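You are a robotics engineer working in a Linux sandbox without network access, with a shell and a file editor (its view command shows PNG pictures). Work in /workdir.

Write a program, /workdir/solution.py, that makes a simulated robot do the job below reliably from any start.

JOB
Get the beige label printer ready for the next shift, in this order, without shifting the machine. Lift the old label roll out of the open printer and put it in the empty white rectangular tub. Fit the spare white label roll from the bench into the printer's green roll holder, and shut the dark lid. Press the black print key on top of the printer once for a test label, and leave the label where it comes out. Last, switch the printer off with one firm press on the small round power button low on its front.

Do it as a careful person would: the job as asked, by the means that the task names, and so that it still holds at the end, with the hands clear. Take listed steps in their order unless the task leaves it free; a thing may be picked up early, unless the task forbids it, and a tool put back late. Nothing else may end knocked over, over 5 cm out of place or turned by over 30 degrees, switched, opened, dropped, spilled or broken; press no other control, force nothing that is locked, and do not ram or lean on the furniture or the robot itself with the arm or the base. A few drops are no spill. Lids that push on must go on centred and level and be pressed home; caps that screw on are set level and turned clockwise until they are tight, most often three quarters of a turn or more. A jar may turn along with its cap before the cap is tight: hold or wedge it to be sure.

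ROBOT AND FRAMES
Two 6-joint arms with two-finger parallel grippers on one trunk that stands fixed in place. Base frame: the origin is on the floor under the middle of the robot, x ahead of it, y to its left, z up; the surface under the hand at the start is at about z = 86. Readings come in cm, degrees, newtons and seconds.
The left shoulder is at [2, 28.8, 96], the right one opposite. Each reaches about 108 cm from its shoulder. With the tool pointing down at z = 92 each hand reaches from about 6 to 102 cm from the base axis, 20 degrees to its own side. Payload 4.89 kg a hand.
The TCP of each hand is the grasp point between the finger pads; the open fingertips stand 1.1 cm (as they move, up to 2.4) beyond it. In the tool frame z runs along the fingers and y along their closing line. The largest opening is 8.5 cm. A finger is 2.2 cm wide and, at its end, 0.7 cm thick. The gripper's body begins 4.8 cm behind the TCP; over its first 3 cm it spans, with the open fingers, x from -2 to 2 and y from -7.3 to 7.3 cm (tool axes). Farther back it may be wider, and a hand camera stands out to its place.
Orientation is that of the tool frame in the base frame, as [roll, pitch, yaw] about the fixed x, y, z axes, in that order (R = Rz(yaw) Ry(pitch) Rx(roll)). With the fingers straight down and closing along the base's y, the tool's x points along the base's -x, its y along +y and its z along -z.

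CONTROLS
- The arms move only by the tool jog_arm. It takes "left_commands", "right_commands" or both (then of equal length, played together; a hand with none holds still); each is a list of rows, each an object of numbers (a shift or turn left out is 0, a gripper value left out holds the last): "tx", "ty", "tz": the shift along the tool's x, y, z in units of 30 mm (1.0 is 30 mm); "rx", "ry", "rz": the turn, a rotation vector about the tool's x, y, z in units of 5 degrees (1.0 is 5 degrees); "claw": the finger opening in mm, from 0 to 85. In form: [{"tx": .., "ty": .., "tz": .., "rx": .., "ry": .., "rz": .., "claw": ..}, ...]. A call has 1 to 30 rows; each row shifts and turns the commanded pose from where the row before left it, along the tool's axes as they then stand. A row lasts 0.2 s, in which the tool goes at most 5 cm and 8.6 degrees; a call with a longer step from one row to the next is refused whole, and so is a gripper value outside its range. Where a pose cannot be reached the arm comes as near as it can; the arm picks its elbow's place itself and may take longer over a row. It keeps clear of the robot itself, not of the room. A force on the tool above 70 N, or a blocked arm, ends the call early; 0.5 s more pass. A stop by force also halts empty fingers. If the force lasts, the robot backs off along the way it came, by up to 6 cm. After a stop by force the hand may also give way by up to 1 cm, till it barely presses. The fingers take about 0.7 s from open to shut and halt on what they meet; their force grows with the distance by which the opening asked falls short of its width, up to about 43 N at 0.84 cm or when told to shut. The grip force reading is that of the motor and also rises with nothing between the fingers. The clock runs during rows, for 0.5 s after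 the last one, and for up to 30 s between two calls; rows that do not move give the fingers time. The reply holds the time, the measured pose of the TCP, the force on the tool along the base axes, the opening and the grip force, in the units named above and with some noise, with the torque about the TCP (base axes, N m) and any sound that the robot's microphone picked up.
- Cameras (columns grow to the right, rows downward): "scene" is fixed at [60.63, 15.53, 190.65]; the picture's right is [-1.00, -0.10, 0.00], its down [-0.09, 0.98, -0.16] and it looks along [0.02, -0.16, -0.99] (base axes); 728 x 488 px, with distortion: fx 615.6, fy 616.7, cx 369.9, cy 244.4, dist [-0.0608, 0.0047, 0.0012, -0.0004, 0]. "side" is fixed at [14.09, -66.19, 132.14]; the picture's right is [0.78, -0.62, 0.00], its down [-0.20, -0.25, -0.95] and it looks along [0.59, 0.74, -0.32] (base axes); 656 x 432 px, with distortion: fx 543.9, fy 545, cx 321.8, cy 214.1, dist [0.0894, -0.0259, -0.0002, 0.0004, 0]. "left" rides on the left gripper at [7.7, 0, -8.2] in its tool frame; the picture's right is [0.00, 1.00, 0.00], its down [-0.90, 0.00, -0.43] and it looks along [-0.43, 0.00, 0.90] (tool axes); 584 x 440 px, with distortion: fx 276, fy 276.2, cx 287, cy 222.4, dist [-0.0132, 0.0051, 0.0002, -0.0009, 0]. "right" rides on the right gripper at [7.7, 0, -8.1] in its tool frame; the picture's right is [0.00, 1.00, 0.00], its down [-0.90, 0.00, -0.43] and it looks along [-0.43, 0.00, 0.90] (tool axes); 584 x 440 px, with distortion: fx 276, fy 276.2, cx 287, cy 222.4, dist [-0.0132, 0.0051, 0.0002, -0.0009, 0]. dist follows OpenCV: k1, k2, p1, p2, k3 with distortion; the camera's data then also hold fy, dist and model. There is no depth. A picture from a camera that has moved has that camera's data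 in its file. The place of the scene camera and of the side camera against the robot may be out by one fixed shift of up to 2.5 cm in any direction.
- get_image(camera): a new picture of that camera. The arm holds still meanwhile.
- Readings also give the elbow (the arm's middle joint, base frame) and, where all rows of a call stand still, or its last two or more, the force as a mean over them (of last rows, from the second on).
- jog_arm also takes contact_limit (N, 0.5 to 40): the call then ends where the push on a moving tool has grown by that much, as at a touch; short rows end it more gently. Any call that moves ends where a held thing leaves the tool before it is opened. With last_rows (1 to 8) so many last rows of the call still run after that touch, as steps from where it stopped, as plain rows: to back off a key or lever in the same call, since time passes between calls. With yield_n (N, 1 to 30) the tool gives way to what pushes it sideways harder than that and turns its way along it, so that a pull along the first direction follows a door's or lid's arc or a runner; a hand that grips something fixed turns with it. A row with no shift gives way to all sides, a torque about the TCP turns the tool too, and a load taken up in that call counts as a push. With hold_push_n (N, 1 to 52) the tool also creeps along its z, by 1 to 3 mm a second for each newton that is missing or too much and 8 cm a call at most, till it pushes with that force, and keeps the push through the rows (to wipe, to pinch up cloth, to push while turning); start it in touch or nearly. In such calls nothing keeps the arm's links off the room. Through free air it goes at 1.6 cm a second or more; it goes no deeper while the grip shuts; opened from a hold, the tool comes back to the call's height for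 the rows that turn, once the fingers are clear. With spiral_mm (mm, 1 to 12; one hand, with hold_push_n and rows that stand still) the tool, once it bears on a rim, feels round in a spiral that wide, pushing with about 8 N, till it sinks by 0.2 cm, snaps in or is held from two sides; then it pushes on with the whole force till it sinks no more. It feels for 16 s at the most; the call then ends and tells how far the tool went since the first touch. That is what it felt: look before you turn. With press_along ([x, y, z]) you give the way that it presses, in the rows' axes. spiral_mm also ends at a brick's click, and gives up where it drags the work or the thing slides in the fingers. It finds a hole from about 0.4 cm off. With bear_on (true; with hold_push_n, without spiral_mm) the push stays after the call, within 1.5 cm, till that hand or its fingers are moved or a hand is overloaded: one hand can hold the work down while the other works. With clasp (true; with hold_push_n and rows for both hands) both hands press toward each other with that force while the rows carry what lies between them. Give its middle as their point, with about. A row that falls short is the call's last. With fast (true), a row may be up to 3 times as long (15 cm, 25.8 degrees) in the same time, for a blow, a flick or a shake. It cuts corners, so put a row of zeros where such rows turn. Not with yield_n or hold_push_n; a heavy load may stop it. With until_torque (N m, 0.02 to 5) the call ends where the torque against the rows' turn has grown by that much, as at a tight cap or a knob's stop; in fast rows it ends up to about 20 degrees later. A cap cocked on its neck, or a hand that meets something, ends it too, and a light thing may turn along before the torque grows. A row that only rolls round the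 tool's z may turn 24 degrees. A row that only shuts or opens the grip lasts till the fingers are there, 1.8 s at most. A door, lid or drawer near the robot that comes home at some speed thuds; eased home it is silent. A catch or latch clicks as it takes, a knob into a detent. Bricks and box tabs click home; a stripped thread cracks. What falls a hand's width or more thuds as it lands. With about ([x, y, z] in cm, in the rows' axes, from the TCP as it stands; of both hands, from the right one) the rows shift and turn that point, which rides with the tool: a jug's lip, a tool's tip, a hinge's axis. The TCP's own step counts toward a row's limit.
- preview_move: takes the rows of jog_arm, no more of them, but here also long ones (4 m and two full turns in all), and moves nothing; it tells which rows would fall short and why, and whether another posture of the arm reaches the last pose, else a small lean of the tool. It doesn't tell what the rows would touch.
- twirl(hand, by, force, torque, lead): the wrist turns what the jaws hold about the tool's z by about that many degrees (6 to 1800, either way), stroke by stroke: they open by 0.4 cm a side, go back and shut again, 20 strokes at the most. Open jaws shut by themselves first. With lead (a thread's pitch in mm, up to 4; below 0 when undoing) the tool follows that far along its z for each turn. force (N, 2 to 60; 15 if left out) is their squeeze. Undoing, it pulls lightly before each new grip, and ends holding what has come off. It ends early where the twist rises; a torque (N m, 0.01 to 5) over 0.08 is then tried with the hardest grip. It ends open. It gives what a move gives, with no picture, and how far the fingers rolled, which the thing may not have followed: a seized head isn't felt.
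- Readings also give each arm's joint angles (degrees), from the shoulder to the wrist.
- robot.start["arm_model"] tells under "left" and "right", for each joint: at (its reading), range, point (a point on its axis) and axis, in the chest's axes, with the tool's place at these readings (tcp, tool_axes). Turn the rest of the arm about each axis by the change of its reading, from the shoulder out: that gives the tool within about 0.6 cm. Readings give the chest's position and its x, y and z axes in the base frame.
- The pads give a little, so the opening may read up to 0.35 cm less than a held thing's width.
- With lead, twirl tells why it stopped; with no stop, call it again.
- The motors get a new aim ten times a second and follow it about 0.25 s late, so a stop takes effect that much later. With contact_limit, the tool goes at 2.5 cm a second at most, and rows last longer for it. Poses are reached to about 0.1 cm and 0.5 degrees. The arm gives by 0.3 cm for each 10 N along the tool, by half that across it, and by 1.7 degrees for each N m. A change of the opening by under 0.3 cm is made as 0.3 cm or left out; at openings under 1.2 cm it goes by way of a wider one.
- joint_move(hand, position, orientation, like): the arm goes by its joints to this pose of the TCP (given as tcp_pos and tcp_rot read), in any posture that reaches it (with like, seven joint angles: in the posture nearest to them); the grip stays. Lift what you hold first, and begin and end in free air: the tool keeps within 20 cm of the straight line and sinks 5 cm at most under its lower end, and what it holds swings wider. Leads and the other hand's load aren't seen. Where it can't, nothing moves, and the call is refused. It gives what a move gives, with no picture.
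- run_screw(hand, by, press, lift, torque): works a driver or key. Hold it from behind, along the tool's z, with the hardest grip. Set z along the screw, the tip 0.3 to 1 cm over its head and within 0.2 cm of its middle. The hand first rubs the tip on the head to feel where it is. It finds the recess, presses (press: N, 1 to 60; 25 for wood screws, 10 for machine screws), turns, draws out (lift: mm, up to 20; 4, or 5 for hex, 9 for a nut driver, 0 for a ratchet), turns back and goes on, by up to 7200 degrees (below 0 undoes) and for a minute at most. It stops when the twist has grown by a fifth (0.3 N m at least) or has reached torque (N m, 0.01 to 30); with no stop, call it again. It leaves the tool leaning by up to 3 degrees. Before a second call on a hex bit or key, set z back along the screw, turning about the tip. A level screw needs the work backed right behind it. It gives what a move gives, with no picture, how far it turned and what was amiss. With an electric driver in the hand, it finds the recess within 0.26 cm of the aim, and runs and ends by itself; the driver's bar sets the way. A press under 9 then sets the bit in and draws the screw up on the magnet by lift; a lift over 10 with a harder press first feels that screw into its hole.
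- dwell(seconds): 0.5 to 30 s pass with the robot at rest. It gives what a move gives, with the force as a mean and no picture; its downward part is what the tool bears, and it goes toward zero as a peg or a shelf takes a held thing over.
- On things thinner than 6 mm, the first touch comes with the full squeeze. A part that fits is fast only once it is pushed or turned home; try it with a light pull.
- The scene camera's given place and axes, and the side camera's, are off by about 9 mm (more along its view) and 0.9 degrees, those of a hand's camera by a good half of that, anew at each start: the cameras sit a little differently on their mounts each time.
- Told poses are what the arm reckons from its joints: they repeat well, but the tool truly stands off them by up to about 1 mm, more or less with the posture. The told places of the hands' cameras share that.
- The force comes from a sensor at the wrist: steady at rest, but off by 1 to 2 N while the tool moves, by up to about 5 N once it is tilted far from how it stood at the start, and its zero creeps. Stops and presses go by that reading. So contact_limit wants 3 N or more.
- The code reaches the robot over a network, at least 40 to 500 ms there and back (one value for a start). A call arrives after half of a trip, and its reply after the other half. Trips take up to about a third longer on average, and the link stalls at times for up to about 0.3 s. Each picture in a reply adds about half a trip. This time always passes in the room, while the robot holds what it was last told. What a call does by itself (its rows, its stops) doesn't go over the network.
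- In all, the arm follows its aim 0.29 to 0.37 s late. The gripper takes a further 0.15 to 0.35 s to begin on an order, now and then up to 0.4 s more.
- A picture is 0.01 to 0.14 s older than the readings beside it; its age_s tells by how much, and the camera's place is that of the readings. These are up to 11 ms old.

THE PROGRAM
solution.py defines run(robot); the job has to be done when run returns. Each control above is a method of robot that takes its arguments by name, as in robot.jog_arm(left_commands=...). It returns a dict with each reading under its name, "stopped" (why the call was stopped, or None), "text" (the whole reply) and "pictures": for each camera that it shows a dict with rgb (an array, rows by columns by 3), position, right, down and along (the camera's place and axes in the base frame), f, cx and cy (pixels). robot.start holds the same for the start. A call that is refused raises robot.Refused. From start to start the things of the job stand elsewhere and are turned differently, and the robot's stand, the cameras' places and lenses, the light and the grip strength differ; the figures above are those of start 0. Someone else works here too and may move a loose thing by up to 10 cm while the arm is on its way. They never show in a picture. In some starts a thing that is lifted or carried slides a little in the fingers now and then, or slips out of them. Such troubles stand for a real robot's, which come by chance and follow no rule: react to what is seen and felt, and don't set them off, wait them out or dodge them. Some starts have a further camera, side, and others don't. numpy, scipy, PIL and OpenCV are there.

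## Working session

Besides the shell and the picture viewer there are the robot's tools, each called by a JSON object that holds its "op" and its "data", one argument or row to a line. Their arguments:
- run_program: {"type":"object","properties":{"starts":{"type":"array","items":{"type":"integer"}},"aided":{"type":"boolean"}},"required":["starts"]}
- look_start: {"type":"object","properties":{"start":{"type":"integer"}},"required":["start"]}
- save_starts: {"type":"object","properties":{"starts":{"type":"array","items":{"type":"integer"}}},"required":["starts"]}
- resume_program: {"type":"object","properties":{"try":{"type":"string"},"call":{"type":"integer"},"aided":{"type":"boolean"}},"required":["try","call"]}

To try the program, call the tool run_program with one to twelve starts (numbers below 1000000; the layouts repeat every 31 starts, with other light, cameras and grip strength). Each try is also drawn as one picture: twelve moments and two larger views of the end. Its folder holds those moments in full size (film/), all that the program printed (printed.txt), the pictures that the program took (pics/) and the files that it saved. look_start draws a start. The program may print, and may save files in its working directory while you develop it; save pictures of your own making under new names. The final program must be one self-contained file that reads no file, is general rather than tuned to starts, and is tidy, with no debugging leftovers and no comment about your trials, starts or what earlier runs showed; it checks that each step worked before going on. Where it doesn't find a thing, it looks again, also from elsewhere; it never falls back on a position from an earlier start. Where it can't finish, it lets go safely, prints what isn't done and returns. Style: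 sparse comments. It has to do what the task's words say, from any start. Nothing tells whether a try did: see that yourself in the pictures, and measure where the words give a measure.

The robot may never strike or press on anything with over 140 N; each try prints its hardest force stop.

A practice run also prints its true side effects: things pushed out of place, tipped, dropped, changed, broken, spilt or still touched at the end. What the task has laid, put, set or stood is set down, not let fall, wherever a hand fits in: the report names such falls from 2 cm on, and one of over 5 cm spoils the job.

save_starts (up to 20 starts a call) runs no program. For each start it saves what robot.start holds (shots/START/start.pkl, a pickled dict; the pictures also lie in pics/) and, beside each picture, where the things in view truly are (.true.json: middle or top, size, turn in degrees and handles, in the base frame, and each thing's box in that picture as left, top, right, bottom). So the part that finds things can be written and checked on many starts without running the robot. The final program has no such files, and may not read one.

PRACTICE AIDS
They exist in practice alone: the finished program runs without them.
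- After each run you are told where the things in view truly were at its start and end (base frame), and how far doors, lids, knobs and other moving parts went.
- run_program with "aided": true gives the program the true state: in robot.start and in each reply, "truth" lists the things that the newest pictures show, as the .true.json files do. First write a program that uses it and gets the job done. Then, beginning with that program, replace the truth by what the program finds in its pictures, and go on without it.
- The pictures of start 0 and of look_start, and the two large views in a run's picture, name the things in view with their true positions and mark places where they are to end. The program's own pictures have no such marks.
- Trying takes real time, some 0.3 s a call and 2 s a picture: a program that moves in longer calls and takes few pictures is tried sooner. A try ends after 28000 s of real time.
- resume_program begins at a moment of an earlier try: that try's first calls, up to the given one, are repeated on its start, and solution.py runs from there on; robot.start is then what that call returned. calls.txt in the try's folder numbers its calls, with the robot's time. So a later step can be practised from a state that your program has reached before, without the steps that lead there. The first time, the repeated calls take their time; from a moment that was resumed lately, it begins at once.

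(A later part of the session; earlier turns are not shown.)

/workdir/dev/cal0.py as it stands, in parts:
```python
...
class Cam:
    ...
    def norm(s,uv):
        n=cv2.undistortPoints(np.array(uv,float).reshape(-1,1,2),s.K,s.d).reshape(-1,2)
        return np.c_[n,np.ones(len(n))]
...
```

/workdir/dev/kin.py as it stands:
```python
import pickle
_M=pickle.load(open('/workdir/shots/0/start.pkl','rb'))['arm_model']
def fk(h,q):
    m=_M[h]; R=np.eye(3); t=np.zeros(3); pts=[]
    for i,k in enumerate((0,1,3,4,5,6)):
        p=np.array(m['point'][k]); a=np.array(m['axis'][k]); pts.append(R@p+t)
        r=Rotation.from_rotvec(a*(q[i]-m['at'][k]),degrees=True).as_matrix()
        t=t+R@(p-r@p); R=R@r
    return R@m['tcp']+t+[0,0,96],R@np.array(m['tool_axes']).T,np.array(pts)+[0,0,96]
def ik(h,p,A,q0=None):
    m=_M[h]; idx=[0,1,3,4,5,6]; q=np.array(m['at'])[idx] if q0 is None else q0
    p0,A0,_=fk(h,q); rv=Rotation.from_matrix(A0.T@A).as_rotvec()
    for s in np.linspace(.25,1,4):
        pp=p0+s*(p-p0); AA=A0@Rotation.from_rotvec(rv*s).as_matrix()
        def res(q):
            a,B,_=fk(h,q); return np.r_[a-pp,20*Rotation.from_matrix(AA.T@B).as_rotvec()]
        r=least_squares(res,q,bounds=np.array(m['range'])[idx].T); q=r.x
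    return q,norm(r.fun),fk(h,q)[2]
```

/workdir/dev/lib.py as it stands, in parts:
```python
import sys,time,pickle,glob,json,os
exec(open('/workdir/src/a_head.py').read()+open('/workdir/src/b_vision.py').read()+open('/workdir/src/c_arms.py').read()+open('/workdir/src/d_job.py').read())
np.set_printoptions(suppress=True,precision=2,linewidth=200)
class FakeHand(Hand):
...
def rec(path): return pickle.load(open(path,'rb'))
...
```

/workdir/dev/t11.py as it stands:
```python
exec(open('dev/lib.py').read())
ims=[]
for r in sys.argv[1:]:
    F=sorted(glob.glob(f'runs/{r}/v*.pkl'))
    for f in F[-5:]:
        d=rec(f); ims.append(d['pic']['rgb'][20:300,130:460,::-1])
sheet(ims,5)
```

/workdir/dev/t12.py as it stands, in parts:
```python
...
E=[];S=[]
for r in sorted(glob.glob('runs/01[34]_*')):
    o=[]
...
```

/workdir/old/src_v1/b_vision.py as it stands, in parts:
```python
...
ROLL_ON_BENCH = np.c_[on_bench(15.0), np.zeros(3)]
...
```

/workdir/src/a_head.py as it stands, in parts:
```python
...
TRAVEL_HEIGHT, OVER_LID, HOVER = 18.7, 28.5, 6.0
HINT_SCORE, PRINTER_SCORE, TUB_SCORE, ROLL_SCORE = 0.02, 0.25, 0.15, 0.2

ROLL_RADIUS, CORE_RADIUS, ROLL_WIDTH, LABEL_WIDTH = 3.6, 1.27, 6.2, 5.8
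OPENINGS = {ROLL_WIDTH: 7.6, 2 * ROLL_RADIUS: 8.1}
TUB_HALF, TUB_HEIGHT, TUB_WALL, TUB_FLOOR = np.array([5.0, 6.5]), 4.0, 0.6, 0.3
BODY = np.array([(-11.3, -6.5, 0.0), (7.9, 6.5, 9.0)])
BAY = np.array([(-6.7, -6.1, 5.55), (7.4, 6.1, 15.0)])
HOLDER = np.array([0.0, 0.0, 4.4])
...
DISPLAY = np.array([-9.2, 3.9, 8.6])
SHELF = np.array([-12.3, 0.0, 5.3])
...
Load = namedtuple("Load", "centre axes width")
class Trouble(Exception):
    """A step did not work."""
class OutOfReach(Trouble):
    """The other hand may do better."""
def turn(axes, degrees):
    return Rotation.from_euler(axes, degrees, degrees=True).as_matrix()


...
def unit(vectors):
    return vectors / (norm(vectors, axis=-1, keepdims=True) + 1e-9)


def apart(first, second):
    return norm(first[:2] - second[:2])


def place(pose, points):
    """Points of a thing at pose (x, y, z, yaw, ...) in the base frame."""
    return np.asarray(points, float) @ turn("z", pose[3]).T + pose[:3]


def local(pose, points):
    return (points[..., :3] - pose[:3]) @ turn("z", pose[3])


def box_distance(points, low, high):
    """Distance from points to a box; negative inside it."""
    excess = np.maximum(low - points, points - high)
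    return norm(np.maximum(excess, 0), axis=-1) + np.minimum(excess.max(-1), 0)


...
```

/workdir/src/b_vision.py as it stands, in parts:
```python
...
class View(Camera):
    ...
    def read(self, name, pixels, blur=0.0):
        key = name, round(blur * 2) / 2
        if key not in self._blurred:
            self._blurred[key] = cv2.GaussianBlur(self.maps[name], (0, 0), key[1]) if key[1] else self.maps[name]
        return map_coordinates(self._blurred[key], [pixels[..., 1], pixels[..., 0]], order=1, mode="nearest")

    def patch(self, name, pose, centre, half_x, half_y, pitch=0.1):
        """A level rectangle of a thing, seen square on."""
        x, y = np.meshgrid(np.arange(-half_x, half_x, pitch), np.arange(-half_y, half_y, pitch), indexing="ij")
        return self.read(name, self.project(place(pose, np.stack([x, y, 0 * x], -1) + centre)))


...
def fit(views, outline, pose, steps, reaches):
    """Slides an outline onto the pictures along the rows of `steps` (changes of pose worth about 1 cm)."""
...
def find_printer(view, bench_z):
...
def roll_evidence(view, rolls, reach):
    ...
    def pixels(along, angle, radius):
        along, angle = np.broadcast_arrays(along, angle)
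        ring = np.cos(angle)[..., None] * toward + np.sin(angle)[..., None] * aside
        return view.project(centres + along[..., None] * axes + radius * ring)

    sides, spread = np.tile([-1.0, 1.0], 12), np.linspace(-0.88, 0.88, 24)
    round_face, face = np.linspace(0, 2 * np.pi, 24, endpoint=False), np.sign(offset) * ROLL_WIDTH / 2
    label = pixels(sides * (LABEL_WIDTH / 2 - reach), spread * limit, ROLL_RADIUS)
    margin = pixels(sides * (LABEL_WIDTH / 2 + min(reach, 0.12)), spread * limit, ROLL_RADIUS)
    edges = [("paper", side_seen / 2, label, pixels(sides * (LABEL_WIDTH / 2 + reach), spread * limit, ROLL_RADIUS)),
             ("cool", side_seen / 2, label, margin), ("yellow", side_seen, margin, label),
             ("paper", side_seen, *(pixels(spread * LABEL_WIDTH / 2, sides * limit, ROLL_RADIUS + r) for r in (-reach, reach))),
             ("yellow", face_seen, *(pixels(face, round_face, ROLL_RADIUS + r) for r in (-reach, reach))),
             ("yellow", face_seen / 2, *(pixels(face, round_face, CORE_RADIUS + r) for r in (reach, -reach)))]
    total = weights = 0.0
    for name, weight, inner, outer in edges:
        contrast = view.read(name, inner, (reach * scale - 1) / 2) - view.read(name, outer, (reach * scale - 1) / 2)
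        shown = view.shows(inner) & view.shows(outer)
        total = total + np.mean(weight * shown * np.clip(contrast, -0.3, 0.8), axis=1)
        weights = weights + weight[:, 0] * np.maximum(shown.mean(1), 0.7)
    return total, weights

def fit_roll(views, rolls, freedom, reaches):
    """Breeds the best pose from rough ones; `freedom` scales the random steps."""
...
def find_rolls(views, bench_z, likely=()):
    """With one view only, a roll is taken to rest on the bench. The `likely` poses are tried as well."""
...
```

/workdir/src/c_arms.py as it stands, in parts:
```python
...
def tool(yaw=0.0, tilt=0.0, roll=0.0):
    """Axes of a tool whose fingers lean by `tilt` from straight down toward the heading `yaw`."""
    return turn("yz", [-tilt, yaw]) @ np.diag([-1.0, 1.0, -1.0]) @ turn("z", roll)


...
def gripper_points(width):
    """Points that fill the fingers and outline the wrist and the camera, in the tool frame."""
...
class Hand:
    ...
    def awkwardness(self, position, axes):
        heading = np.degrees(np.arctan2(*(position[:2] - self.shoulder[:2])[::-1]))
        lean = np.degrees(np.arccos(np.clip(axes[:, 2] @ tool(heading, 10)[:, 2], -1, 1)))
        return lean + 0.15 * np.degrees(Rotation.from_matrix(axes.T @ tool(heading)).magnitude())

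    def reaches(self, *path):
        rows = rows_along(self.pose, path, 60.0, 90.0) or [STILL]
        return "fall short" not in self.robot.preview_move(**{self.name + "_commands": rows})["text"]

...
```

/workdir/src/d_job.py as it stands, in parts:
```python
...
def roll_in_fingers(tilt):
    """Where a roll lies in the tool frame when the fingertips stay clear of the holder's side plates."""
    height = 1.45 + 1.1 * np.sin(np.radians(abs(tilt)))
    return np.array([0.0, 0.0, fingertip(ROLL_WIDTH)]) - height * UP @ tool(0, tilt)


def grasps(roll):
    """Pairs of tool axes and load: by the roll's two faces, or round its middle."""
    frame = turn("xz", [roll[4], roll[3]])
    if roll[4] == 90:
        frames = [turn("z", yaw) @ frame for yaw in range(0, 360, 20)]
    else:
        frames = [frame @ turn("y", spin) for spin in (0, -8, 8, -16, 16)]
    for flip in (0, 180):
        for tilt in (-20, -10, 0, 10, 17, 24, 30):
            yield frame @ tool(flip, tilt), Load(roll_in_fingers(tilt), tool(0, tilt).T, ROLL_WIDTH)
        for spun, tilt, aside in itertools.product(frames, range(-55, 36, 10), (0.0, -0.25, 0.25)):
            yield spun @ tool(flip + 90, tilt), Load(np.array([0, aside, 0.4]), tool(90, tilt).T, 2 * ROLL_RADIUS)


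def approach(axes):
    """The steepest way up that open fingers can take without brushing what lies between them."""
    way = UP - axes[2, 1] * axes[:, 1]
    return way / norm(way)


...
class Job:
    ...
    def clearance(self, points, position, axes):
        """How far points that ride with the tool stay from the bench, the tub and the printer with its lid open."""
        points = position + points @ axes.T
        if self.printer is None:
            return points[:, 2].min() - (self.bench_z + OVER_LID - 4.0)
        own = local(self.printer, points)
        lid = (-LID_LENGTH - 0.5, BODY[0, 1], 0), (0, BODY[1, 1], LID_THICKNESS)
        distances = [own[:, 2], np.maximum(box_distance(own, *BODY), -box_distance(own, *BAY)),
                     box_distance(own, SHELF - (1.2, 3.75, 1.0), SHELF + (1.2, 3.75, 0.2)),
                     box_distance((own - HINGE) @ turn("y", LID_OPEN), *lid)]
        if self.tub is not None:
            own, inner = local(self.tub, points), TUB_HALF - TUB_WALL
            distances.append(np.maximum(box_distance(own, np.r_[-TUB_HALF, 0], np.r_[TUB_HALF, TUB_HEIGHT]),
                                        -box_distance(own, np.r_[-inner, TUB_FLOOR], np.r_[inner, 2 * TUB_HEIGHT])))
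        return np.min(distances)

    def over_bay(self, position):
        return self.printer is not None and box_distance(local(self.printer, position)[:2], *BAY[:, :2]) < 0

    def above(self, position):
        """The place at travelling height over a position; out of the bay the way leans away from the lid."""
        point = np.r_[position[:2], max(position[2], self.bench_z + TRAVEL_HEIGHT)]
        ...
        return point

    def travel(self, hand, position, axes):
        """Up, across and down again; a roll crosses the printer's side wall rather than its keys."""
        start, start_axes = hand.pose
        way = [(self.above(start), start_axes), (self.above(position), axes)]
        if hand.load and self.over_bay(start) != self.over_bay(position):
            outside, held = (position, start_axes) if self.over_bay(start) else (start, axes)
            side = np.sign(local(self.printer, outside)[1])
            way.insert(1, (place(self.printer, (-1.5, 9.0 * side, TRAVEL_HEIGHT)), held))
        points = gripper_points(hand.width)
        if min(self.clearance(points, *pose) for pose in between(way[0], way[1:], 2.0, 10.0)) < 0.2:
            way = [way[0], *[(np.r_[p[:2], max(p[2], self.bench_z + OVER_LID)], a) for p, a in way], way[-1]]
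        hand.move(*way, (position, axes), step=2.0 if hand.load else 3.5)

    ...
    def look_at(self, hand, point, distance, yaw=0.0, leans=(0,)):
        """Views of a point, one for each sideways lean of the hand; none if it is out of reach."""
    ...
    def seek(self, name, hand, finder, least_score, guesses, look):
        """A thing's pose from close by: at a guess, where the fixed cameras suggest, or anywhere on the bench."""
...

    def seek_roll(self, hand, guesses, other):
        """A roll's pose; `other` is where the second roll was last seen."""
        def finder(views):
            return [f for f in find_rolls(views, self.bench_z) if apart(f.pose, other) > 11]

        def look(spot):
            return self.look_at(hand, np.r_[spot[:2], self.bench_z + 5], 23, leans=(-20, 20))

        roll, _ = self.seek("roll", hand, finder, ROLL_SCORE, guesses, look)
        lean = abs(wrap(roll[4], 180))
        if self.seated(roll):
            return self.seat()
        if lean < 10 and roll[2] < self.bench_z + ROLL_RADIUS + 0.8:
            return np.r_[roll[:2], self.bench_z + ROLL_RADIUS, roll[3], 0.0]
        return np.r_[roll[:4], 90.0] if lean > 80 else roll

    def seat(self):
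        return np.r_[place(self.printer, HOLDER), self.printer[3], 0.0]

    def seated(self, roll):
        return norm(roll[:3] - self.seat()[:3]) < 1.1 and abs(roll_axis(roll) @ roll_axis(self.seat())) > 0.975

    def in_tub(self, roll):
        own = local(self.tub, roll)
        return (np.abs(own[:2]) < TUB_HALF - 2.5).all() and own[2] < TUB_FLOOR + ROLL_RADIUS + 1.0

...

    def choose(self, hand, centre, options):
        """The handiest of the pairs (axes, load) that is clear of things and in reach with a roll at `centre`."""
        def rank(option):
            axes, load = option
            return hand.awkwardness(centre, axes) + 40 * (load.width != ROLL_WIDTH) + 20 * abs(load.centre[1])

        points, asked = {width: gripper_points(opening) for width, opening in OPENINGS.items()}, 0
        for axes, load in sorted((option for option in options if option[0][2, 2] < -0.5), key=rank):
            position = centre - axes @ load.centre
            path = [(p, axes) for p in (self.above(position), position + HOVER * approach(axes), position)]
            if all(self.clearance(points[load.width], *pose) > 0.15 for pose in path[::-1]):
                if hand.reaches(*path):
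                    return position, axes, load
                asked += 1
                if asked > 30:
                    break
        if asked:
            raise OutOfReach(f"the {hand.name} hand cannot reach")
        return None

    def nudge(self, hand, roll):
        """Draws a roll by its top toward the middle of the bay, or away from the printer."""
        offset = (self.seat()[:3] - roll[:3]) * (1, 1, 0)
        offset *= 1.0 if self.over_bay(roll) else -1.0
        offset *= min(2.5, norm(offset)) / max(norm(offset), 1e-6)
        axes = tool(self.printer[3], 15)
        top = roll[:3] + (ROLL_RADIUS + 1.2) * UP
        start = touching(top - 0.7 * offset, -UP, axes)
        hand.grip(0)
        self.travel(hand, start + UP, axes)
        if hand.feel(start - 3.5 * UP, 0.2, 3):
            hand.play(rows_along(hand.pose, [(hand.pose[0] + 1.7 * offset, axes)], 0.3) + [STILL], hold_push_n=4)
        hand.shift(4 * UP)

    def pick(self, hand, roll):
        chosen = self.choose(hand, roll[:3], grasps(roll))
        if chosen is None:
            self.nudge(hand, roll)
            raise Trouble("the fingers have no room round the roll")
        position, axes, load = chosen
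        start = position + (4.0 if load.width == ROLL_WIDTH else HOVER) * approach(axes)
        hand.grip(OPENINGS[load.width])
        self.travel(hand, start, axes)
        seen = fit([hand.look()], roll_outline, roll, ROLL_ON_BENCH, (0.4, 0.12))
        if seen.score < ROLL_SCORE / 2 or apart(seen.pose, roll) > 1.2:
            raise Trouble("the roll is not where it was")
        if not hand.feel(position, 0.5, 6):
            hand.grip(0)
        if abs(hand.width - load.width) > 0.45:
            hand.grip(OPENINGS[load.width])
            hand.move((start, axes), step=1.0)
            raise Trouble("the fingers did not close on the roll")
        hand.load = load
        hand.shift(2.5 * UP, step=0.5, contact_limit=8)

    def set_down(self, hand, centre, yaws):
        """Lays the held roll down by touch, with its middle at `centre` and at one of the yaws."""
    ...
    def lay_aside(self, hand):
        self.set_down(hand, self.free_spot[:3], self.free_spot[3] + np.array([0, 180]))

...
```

```bash
cd /workdir && python3 - <<'E'
v=open('src/b_vision.py').read()
v=v.replace('''("yellow", face_seen, *(pixels(face, round_face, ROLL_RADIUS''','''("yellow", face_seen * 0.7, *(pixels(face, round_face, ROLL_RADIUS''')
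v=v.replace('''("yellow", face_seen / 2, *(pixels(face, round_face, CORE''','''("yellow", face_seen * 0.8, *(pixels(face, round_face, CORE''')
open('src/b_vision.py','w').write(v)
h=open('src/a_head.py').read()
h=h.replace("BAY = np.array([(-6.7, -6.1, 5.55), (7.4, 6.1, 15.0)])","""BAY = np.array([(-6.7, -6.1, 2.0), (7.4, 6.1, 15.0)])
SIDE_PLATE = np.array([(-3.1, 3.2, 0.0), (3.1, 3.8, 5.55)])
PLATEN = np.array([(-6.7, -3.5, 7.5), (-5.7, 3.5, 8.45)])""")
h=h.replace("0.02, 0.25, 0.15, 0.2","0.02, 0.25, 0.15, 0.28").replace("2 * ROLL_RADIUS: 8.1","2 * ROLL_RADIUS: 8.0")
open('src/a_head.py','w').write(h)
j=open('src/d_job.py').read()
a=j.index("def grasps(roll)"); b=j.index("def approach(")
j=j[:a]+'''def grasps(roll):
    """Pairs of tool axes and load: by the roll's two faces, or round its middle."""
    yaw, lean = np.degrees(np.arctan2(-roll[3], roll[4])), np.degrees(np.arcsin(np.clip(roll[5], -1, 1)))
    frame = turn("xz", [lean, yaw])
    spins = range(0, 360, 20) if abs(lean) > 80 else range(-24, 25, 6)
    for flip in (0, 180):
        for tilt in (-20, -10, 0, 10, 17, 24, 30):
            yield frame @ tool(flip, tilt), Load(roll_in_fingers(tilt), tool(0, tilt).T, ROLL_WIDTH)
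        for spin, tilt in itertools.product(spins, range(-55, 36, 10)):
            axes, own = frame @ turn("y", spin) @ tool(flip + 90, tilt), tool(90, tilt).T
            for along, aside in itertools.product((0.0, -1.5, 1.5), (0.0, -0.25, 0.25)):
                yield axes, Load(np.array([0, aside, 0.4]) + along * own[:, 1], own, 2 * ROLL_RADIUS)


'''+j[b:]
j=j.replace('''                     box_distance(own, SHELF - (1.2''','''                     box_distance(np.c_[own[:, 0], np.abs(own[:, 1]), own[:, 2]], *SIDE_PLATE), box_distance(own, *PLATEN),
                     box_distance(own, SHELF - (1.2''')
j=j.replace('''a roll crosses the printer's side wall rather than its keys."""''','''a roll leaves the bay over its side wall rather than over the keys."""''')
j=j.replace('''        if hand.load and self.over_bay(start) != self.over_bay(position):
            outside, held = (position, start_axes) if self.over_bay(start) else (start, axes)
            side = np.sign(local(self.printer, outside)[1])
            way.insert(1, (place(self.printer, (-1.5, 9.0 * side, TRAVEL_HEIGHT)), held))
''','''        if hand.load and self.over_bay(start) and not self.over_bay(position):
            side = np.sign(local(self.printer, position)[1])
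            way.insert(1, (place(self.printer, (-1.5, 9.0 * side, TRAVEL_HEIGHT)), start_axes))
''')
a=j.index("    def seek_roll("); b=j.index("    def in_tub(")
j=j[:a]+'''    def seek_roll(self, hand, guesses, other):
        """A roll's middle and axis; `other` is where the second roll was last seen."""
        def finder(views):
            return [f for f in find_rolls(views, self.bench_z, [self.seat()]) if apart(f.pose, other) > 11]

        def look(spot):
            return self.look_at(hand, np.r_[spot[:2], self.bench_z + 5], 23, leans=(-20, 20))

        roll, _ = self.seek("roll", hand, finder, ROLL_SCORE, guesses, look)
        if self.seated(roll):
            return self.seat()
        if abs(roll[5]) < 0.12 and roll[2] < self.bench_z + ROLL_RADIUS + 0.6:
            return np.r_[roll[:2], self.bench_z + ROLL_RADIUS, unit(roll[3:5]), 0.0]
        return roll

    def seat(self):
        return np.r_[place(self.printer, HOLDER), turn("z", self.printer[3])[:, 1]]

    def seated(self, roll):
        return norm(roll[:3] - self.seat()[:3]) < 1.0 and abs(roll[3:] @ self.seat()[3:]) > 0.98

'''+j[b:]
a=j.index("    def choose("); b=j.index("    def nudge(")
j=j[:a]+'''    def choose(self, hand, centre, options):
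        """The handiest of the pairs (axes, load) that is clear of things and in reach with a roll at `centre`."""
        def rank(option):
            axes, load = option
            return hand.awkwardness(centre, axes) + (load.width != ROLL_WIDTH) * (40 + 10 * norm(load.centre))

        options = sorted((option for option in options if option[0][2, 2] < -0.5), key=rank)
        points, too_far = {width: gripper_points(opening) for width, opening in OPENINGS.items()}, []
        for margin, (axes, load) in itertools.product((0.5, 0.1), options):
            position = centre - axes @ load.centre
            path = [(p, axes) for p in (position, position + HOVER * approach(axes), self.above(position))]
            if any(np.allclose(axes[:, 2], pointing, atol=0.03) for pointing in too_far):
                continue
            if all(self.clearance(points[load.width], *pose) > margin for pose in path):
                if hand.reaches(*path[::-1]):
                    return position, axes, load
                too_far.append(axes[:, 2])
        if too_far:
            raise OutOfReach(f"the {hand.name} hand cannot reach")
        return None

'''+j[b:]
j=j.replace('''        seen = fit([hand.look()], roll_outline, roll, ROLL_ON_BENCH, (0.4, 0.12))
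        if seen.score < ROLL_SCORE / 2 or apart(seen.pose, roll) > 1.2:
            raise Trouble("the roll is not where it was")
''','''        if not self.over_bay(roll):
            seen = fit_roll([hand.look()], roll[None], np.array([1, 1, 0, 0, 0, 0]), (0.6, 0.35, 0.2, 0.1))
            if seen.score < 0.8 * ROLL_SCORE or apart(seen.pose, roll) > 0.7:
                raise Trouble("the roll is not where it was")
''')
j=j.replace("self.set_down(hand, self.free_spot[:3], self.free_spot[3] + np.array([0, 180]))","self.set_down(hand, self.free_spot[:3], np.degrees(np.arctan2(-self.free_spot[3], self.free_spot[4])) + np.array([0, 180]))")
open('src/d_job.py','w').write(j)
E
cat > dev/t14.py <<'E'
exec(open('dev/lib.py').read()); exec(open('dev/kin.py').read())
class R: start=pickle.load(open('shots/0/start.pkl','rb'))
j=Job(R); j.tub=np.array([64.5,-15.4,86,102.])
for h in (j.left,j.right): h.reaches=lambda *p,h=h:all(ik(h.name,*q)[1]<.1 for q in (p[0],p[-1]))
def show(name,h,ce,opt):
    t0=time.time()
    try: c=j.choose(h,ce,opt)
    except OutOfReach: print(name,h.name,'FAR',round(time.time()-t0,1)); return
    if c is None: print(name,None,round(time.time()-t0,1)); return
    p,A,l=c
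    print(name,h.name,local(j.printer,p).round(1),'z',A[:,2],'y',A[:,1],l.centre.round(1),l.width,'clear %.2f'%j.clearance(gripper_points(OPENINGS[l.width]),p,A),round(time.time()-t0,1)); return c
for px in (79.7,84.7):
  j.printer=np.array([px,15,86,0.])
  for name,loc,yaw,lean in (('seat',(0,0,4.4),0,0),('s11',(-2.1,-.6,6.6),3,39),('V+',(0,-.4,6.6),0,39),('V-',(-.2,.3,6.5),0,-48),('x-1',(-1,.3,6.5),0,-48),('x2',(2,-.6,6.6),3,39),('upright',(-1.3,-10.8,3.1),0,89),('wall',(-1,6.1,12.3),0,0)):
    roll=np.r_[place(j.printer,loc),turn('xz',[lean,yaw])[:,1]]
    for h in (j.right,j.left):
        c=show(name,h,roll[:3],grasps(roll))
E
python3 dev/t14.py
```

```text
seat right [-0.8  0.   8. ] z [ 0.41  0.   -0.91] y [0. 1. 0.] [0.8 0.  3.6] 6.2 clear 0.55 0.3
seat left [-0.3  0.   7.9] z [ 0.17  0.   -0.98] y [0. 1. 0.] [0.3 0.  3.5] 6.2 clear 0.69 0.2
s11 None 3.2
s11 None 3.1
V+ None 3.2
V+ None 3.2
V- None 2.7
V- None 2.7
x-1 None 2.7
x-1 None 2.7
x2 None 3.1
x2 None 3.1
upright right [ -1.4 -11.    3.4] z [ 0.2   0.52 -0.83] y [-0.94  0.34 -0.01] [0.  0.  0.4] 7.2 clear 1.37 0.1
upright left [ -1.4 -11.    3.4] z [ 0.2   0.52 -0.83] y [-0.94  0.34 -0.01] [0.  0.  0.4] 7.2 clear 1.37 0.2
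wall right [-1.9  6.1 15.9] z [ 0.5   0.   -0.87] y [0. 1. 0.] [1.  0.  3.6] 6.2 clear 5.10 0.4
wall left [-1.3  6.1 15.8] z [ 0.17  0.   -0.98] y [0. 1. 0.] [0.3 0.  3.5] 6.2 clear 3.70 0.2
seat right [-0.9  0.   8. ] z [ 0.5   0.   -0.87] y [0. 1. 0.] [1.  0.  3.6] 6.2 clear 0.44 2.5
seat left [-0.3  0.   7.9] z [ 0.17  0.   -0.98] y [0. 1. 0.] [0.3 0.  3.5] 6.2 clear 0.69 0.2
s11 None 3.3
s11 None 3.3
V+ None 3.4
V+ None 3.2
V- None 2.8
V- None 2.7
x-1 None 2.9
x-1 None 2.9
x2 None 3.5
x2 None 3.5
upright right [ -1.4 -11.    3.4] z [ 0.2   0.52 -0.83] y [-0.94  0.34 -0.01] [0.  0.  0.4] 7.2 clear 1.37 0.2
upright left [ -1.4 -11.    3.4] z [ 0.37  0.43 -0.83] y [-0.77  0.64 -0.01] [0.  0.  0.4] 7.2 clear 0.15 1.5
wall right [-1.2  4.5 12.7] z [ 0.39  0.26 -0.88] y [-0.91  0.   -0.41] [-1.4  0.   0.8] 7.2 clear 0.77 1.5
wall left [-1.3  6.1 15.8] z [ 0.17  0.   -0.98] y [0. 1. 0.] [0.3 0.  3.5] 6.2 clear 3.70 0.2
```

```bash
cd /workdir && cat > dev/t17.py <<'E'
exec(open('dev/lib.py').read())
class R: start=pickle.load(open('shots/0/start.pkl','rb'))
j=Job(R); j.printer=np.array([80,15,86,0.]); P=gripper_points(8.0)
for name,loc,yaw,lean in (('V+',(0,-.4,6.6),0,39),('V-',(-.2,.3,6.5),0,-48),('s11',(-2.1,-.6,6.6),3,39)):
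    roll=np.r_[place(j.printer,loc),turn('xz',[lean,yaw])[:,1]]; out=[]
    for A,l in grasps(roll):
        if A[2,2]>-.5 or l.width<7: continue
        p=roll[:3]-A@l.centre
        c=[j.clearance(P,q,A) for q in (p,p+HOVER*approach(A),j.above(p))]
        out.append((min(c),c,p,A,l))
    out.sort(key=lambda o:-o[0]); print(name)
    for m,c,p,A,l in out[:3]+sorted(out,key=lambda o:-o[1][0])[:3]:
        k=np.argmin(c); q=(p,p+HOVER*approach(A),j.above(p))[k]
        w=P[::3][np.argmin([j.clearance(x[None],q,A) for x in P[::3]])]
        print('  ',np.round(c,2),'z',A[:,2],'x',A[:,0],l.centre,'worst',w,'at',local(j.printer,q+A@w))
E
python3 dev/t17.py
```

```text
V+
   [-0.47  1.76 -0.5 ] z [ 0.29 -0.14 -0.95] x [-0.29 -0.96  0.06] [ 1.06 -0.25  1.46] worst [-1.81 -6.7  -3.11] at [ 5.4   1.34 23.65]
   [-0.17  1.52 -0.52] z [ 0.29 -0.14 -0.95] x [-0.29 -0.96  0.06] [1.06 0.25 1.46] worst [-1.81 -6.7  -3.11] at [ 5.74  1.22 23.65]
   [-0.44  1.6  -0.53] z [ 0.23 -0.31 -0.92] x [-0.33 -0.92  0.22] [ 0.86 -0.25  1.63] worst [-1.81 -6.7  -3.11] at [ 5.67  1.85 23.28]
   [ 0.32  0.04 -0.6 ] z [ 0.17  0.06 -0.98] x [-0.12 -0.99 -0.08] [1.23 0.25 1.26] worst [ 0.   -6.29 -3.91] at [ 5.48 -0.34 23.56]
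   [ 0.32  0.04 -0.6 ] z [ 0.17  0.06 -0.98] x [0.12 0.99 0.08] [-1.23 -0.25  1.26] worst [ 0.    6.29 -3.51] at [ 5.55 -0.32 23.16]
   [ 0.24 -0.01 -0.59] z [ 0.12 -0.28 -0.95] x [-0.17 -0.95  0.26] [0.86 0.   1.63] worst [-0.52 -6.22 -2.71] at [ 5.81  1.32 22.14]
V-
   [-0.33  1.88 -0.36] z [ 0.29 -0.01 -0.96] x [-0.29  0.95 -0.09] [1.06 0.25 1.46] worst [-0.67  7.05 -3.51] at [ 5.08  0.74 24.04]
   [-0.38  1.66 -0.52] z [ 0.23  0.16 -0.96] x [-0.33  0.94  0.07] [0.86 0.25 1.63] worst [-0.67  7.05 -3.51] at [ 5.32  0.11 23.93]
   [-0.25  1.65 -0.53] z [ 0.29 -0.01 -0.96] x [-0.29  0.95 -0.09] [ 1.06 -0.    1.46] worst [-0.67  7.05 -3.51] at [ 5.31  0.82 24.04]
   [ 0.27 -0.12 -0.59] z [ 0.15 -0.04 -0.99] x [-0.15  0.99 -0.06] [ 1.06 -0.25  1.46] worst [ 0.    6.29 -3.51] at [ 5.62  0.47 23.04]
   [ 0.13 -0.3  -0.6 ] z [ 0.12  0.13 -0.98] x [-0.17  0.98  0.11] [ 0.86 -0.25  1.63] worst [ 0.67  6.29 -3.91] at [ 5.57  0.39 23.49]
   [ 0.13 -0.59 -0.59] z [ 0.09 -0.22 -0.97] x [ 0.06 -0.97  0.23] [-1.23  0.    1.26] worst [ 0.   -6.29 -3.91] at [ 5.68  0.74 22.93]
s11
   [-0.41  0.13 -0.38] z [ 0.01 -0.1  -0.99] x [ 0.05 -0.99  0.1 ] [1.06 0.25 1.46] worst [0.73 4.24 0.09] at [-6.11 -0.34  7.92]
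   [-0.43  0.12 -0.41] z [-0.    0.07 -1.  ] x [ 0.05 -1.   -0.07] [1.23 0.25 1.26] worst [-0.37  4.24  0.09] at [-6.16  0.7   7.87]
   [-0.43  0.12 -0.41] z [-0.    0.07 -1.  ] x [-0.05  1.    0.07] [-1.23 -0.25  1.26] worst [ 0.37 -4.24  0.09] at [-6.16  0.7   7.87]
   [-0.35 -0.59 -0.6 ] z [-0.44  0.62 -0.65] x [ 0.   -0.72 -0.69] [-1.49  0.25  0.53] worst [ 0.   -6.29 -5.11] at [ 6.25 -3.18 20.04]
   [-0.35 -0.6  -0.6 ] z [-0.44  0.62 -0.65] x [-0.    0.72  0.69] [ 1.49 -0.25  0.53] worst [-2.    5.53 -6.71] at [ 6.27 -5.86 19.95]
   [-0.35 -0.59 -0.6 ] z [-0.44  0.62 -0.65] x [ 0.   -0.72 -0.69] [-1.49  0.    0.53] worst [-0.77 -3.88 -8.8 ] at [ 5.48 -5.71 23.75]
```

```bash
cd /workdir && cat > dev/t18.py <<'E'
exec(open('dev/lib.py').read())
for r in sorted(glob.glob('runs/01[34]_*')):
    F=sorted(glob.glob(r+'/v*.pkl'))
    if len(F)<26: continue
    o=[]
    for f in F[-5:]:
        d=rec(f); d['load']=None; v=FakeHand(d).look()
        P=find_printer(v,d['bench'])[0]; p=P.pose
        panel=np.median(v.patch('dark',p,(-9.2,-.5,8.6),1.2,1.5))
        lid=np.percentile(v.patch('dark',p,(-1.5,0,10.2),3,3),10)-panel
        shelf=np.median(v.patch('dark',p,SHELF+(0,0,.5),.7,2.2))-panel
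        beyond=np.median(v.patch('white',p,(-14.3,0,5.9),.4,2.2))
        cy=np.mean(v.patch('cyan',p,DISPLAY,.7,2.0))
        o.append(f"{P.score:.2f} l{lid:5.2f} s{shelf:5.2f} b{beyond:.1f} c{cy:.2f}")
    print(f'{r[10:]:7s}',' | '.join([o[0],o[1],o[2],o[4]]))
E
python3 dev/t18.py; python3 dev/t11.py 014_start5 014_start9
```

```text
tart1   0.82 l-0.05 s 1.10 b0.0 c0.70 | 0.81 l 0.40 s 1.02 b0.0 c0.74 | 0.78 l 0.39 s 0.19 b1.0 c0.65 | 0.05 l 0.91 s 0.46 b0.7 c0.00
tart2   0.67 l-0.02 s 1.06 b0.0 c0.61 | 0.62 l 0.39 s 0.98 b0.0 c0.64 | 0.63 l 0.39 s 0.18 b0.9 c0.55 | 0.08 l-0.83 s-0.74 b0.0 c0.00
tart3   0.66 l-0.04 s 1.05 b0.0 c0.49 | 0.64 l 0.32 s 0.94 b0.0 c0.58 | 0.63 l 0.36 s 0.17 b0.9 c0.49 | 0.58 l 0.34 s 0.13 b0.9 c0.13
tart4   0.82 l-0.06 s 1.06 b0.0 c0.65 | 0.81 l 0.40 s 0.98 b0.0 c0.72 | 0.77 l 0.41 s 0.20 b0.8 c0.63 | 0.57 l 0.39 s 0.11 b1.0 c0.07
tart10  0.46 l-0.03 s 1.08 b0.0 c0.44 | 0.47 l 0.29 s 0.99 b0.0 c0.51 | 0.44 l 0.29 s 0.15 b0.9 c0.38 | 0.49 l 0.36 s 0.06 b1.0 c0.22
tart12  0.47 l 0.28 s 1.01 b0.0 c0.59 | 0.45 l 0.24 s 0.14 b1.0 c0.43 | 0.49 l 0.35 s 0.08 b1.0 c0.53 | 0.00 l-0.15 s 0.13 b0.0 c0.30
tart13  0.62 l-0.05 s 1.07 b0.0 c0.57 | 0.61 l 0.38 s 0.98 b0.0 c0.65 | 0.61 l 0.38 s 0.14 b0.8 c0.53 | 0.12 l-0.00 s 0.37 b0.0 c0.00
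tart14  0.54 l-0.05 s 1.09 b0.0 c0.52 | 0.52 l 0.29 s 0.98 b0.0 c0.58 | 0.51 l 0.29 s 0.18 b0.9 c0.48 | 0.60 l 0.38 s 0.12 b1.0 c0.11
tart15  0.43 l-0.07 s 1.07 b0.0 c0.40 | 0.45 l 0.31 s 0.98 b0.0 c0.45 | 0.40 l 0.32 s 0.15 b1.0 c0.39 | 0.80 l 0.43 s 0.05 b1.0 c0.26
tart16  0.78 l-0.04 s 1.04 b0.0 c0.56 | 0.73 l 0.44 s 0.95 b0.0 c0.60 | 0.71 l 0.43 s 0.16 b0.8 c0.56 | 0.02 l 0.38 s 0.05 b1.0 c0.14
tart5   0.52 l-0.02 s 1.07 b0.0 c0.45 | 0.48 l 0.30 s 0.97 b0.0 c0.61 | 0.49 l 0.32 s 0.16 b0.9 c0.44 | 0.64 l 0.27 s 0.34 b0.8 c0.44
tart6   0.72 l-0.03 s 1.05 b0.0 c0.59 | 0.74 l 0.40 s 0.97 b0.0 c0.70 | 0.68 l 0.40 s 0.20 b0.7 c0.60 | 0.83 l 0.41 s 0.17 b1.0 c0.15
tart7   0.83 l-0.04 s 1.08 b0.0 c0.64 | 0.82 l 0.41 s 1.01 b0.0 c0.67 | 0.85 l 0.41 s 0.20 b0.7 c0.63 | 0.84 l 0.43 s 0.04 b1.0 c0.18
tart8   0.82 l-0.02 s 1.05 b0.0 c0.62 | 0.77 l 0.42 s 0.96 b0.0 c0.66 | 0.81 l 0.41 s 0.19 b0.8 c0.59 | 0.61 l 0.24 s 0.34 b0.8 c0.03
tart9   0.91 l-0.04 s 1.12 b0.0 c0.67 | 0.86 l 0.35 s 1.02 b0.0 c0.72 | 0.88 l 0.36 s 0.24 b0.9 c0.62 | 0.58 l 0.36 s 0.07 b1.0 c0.21
```

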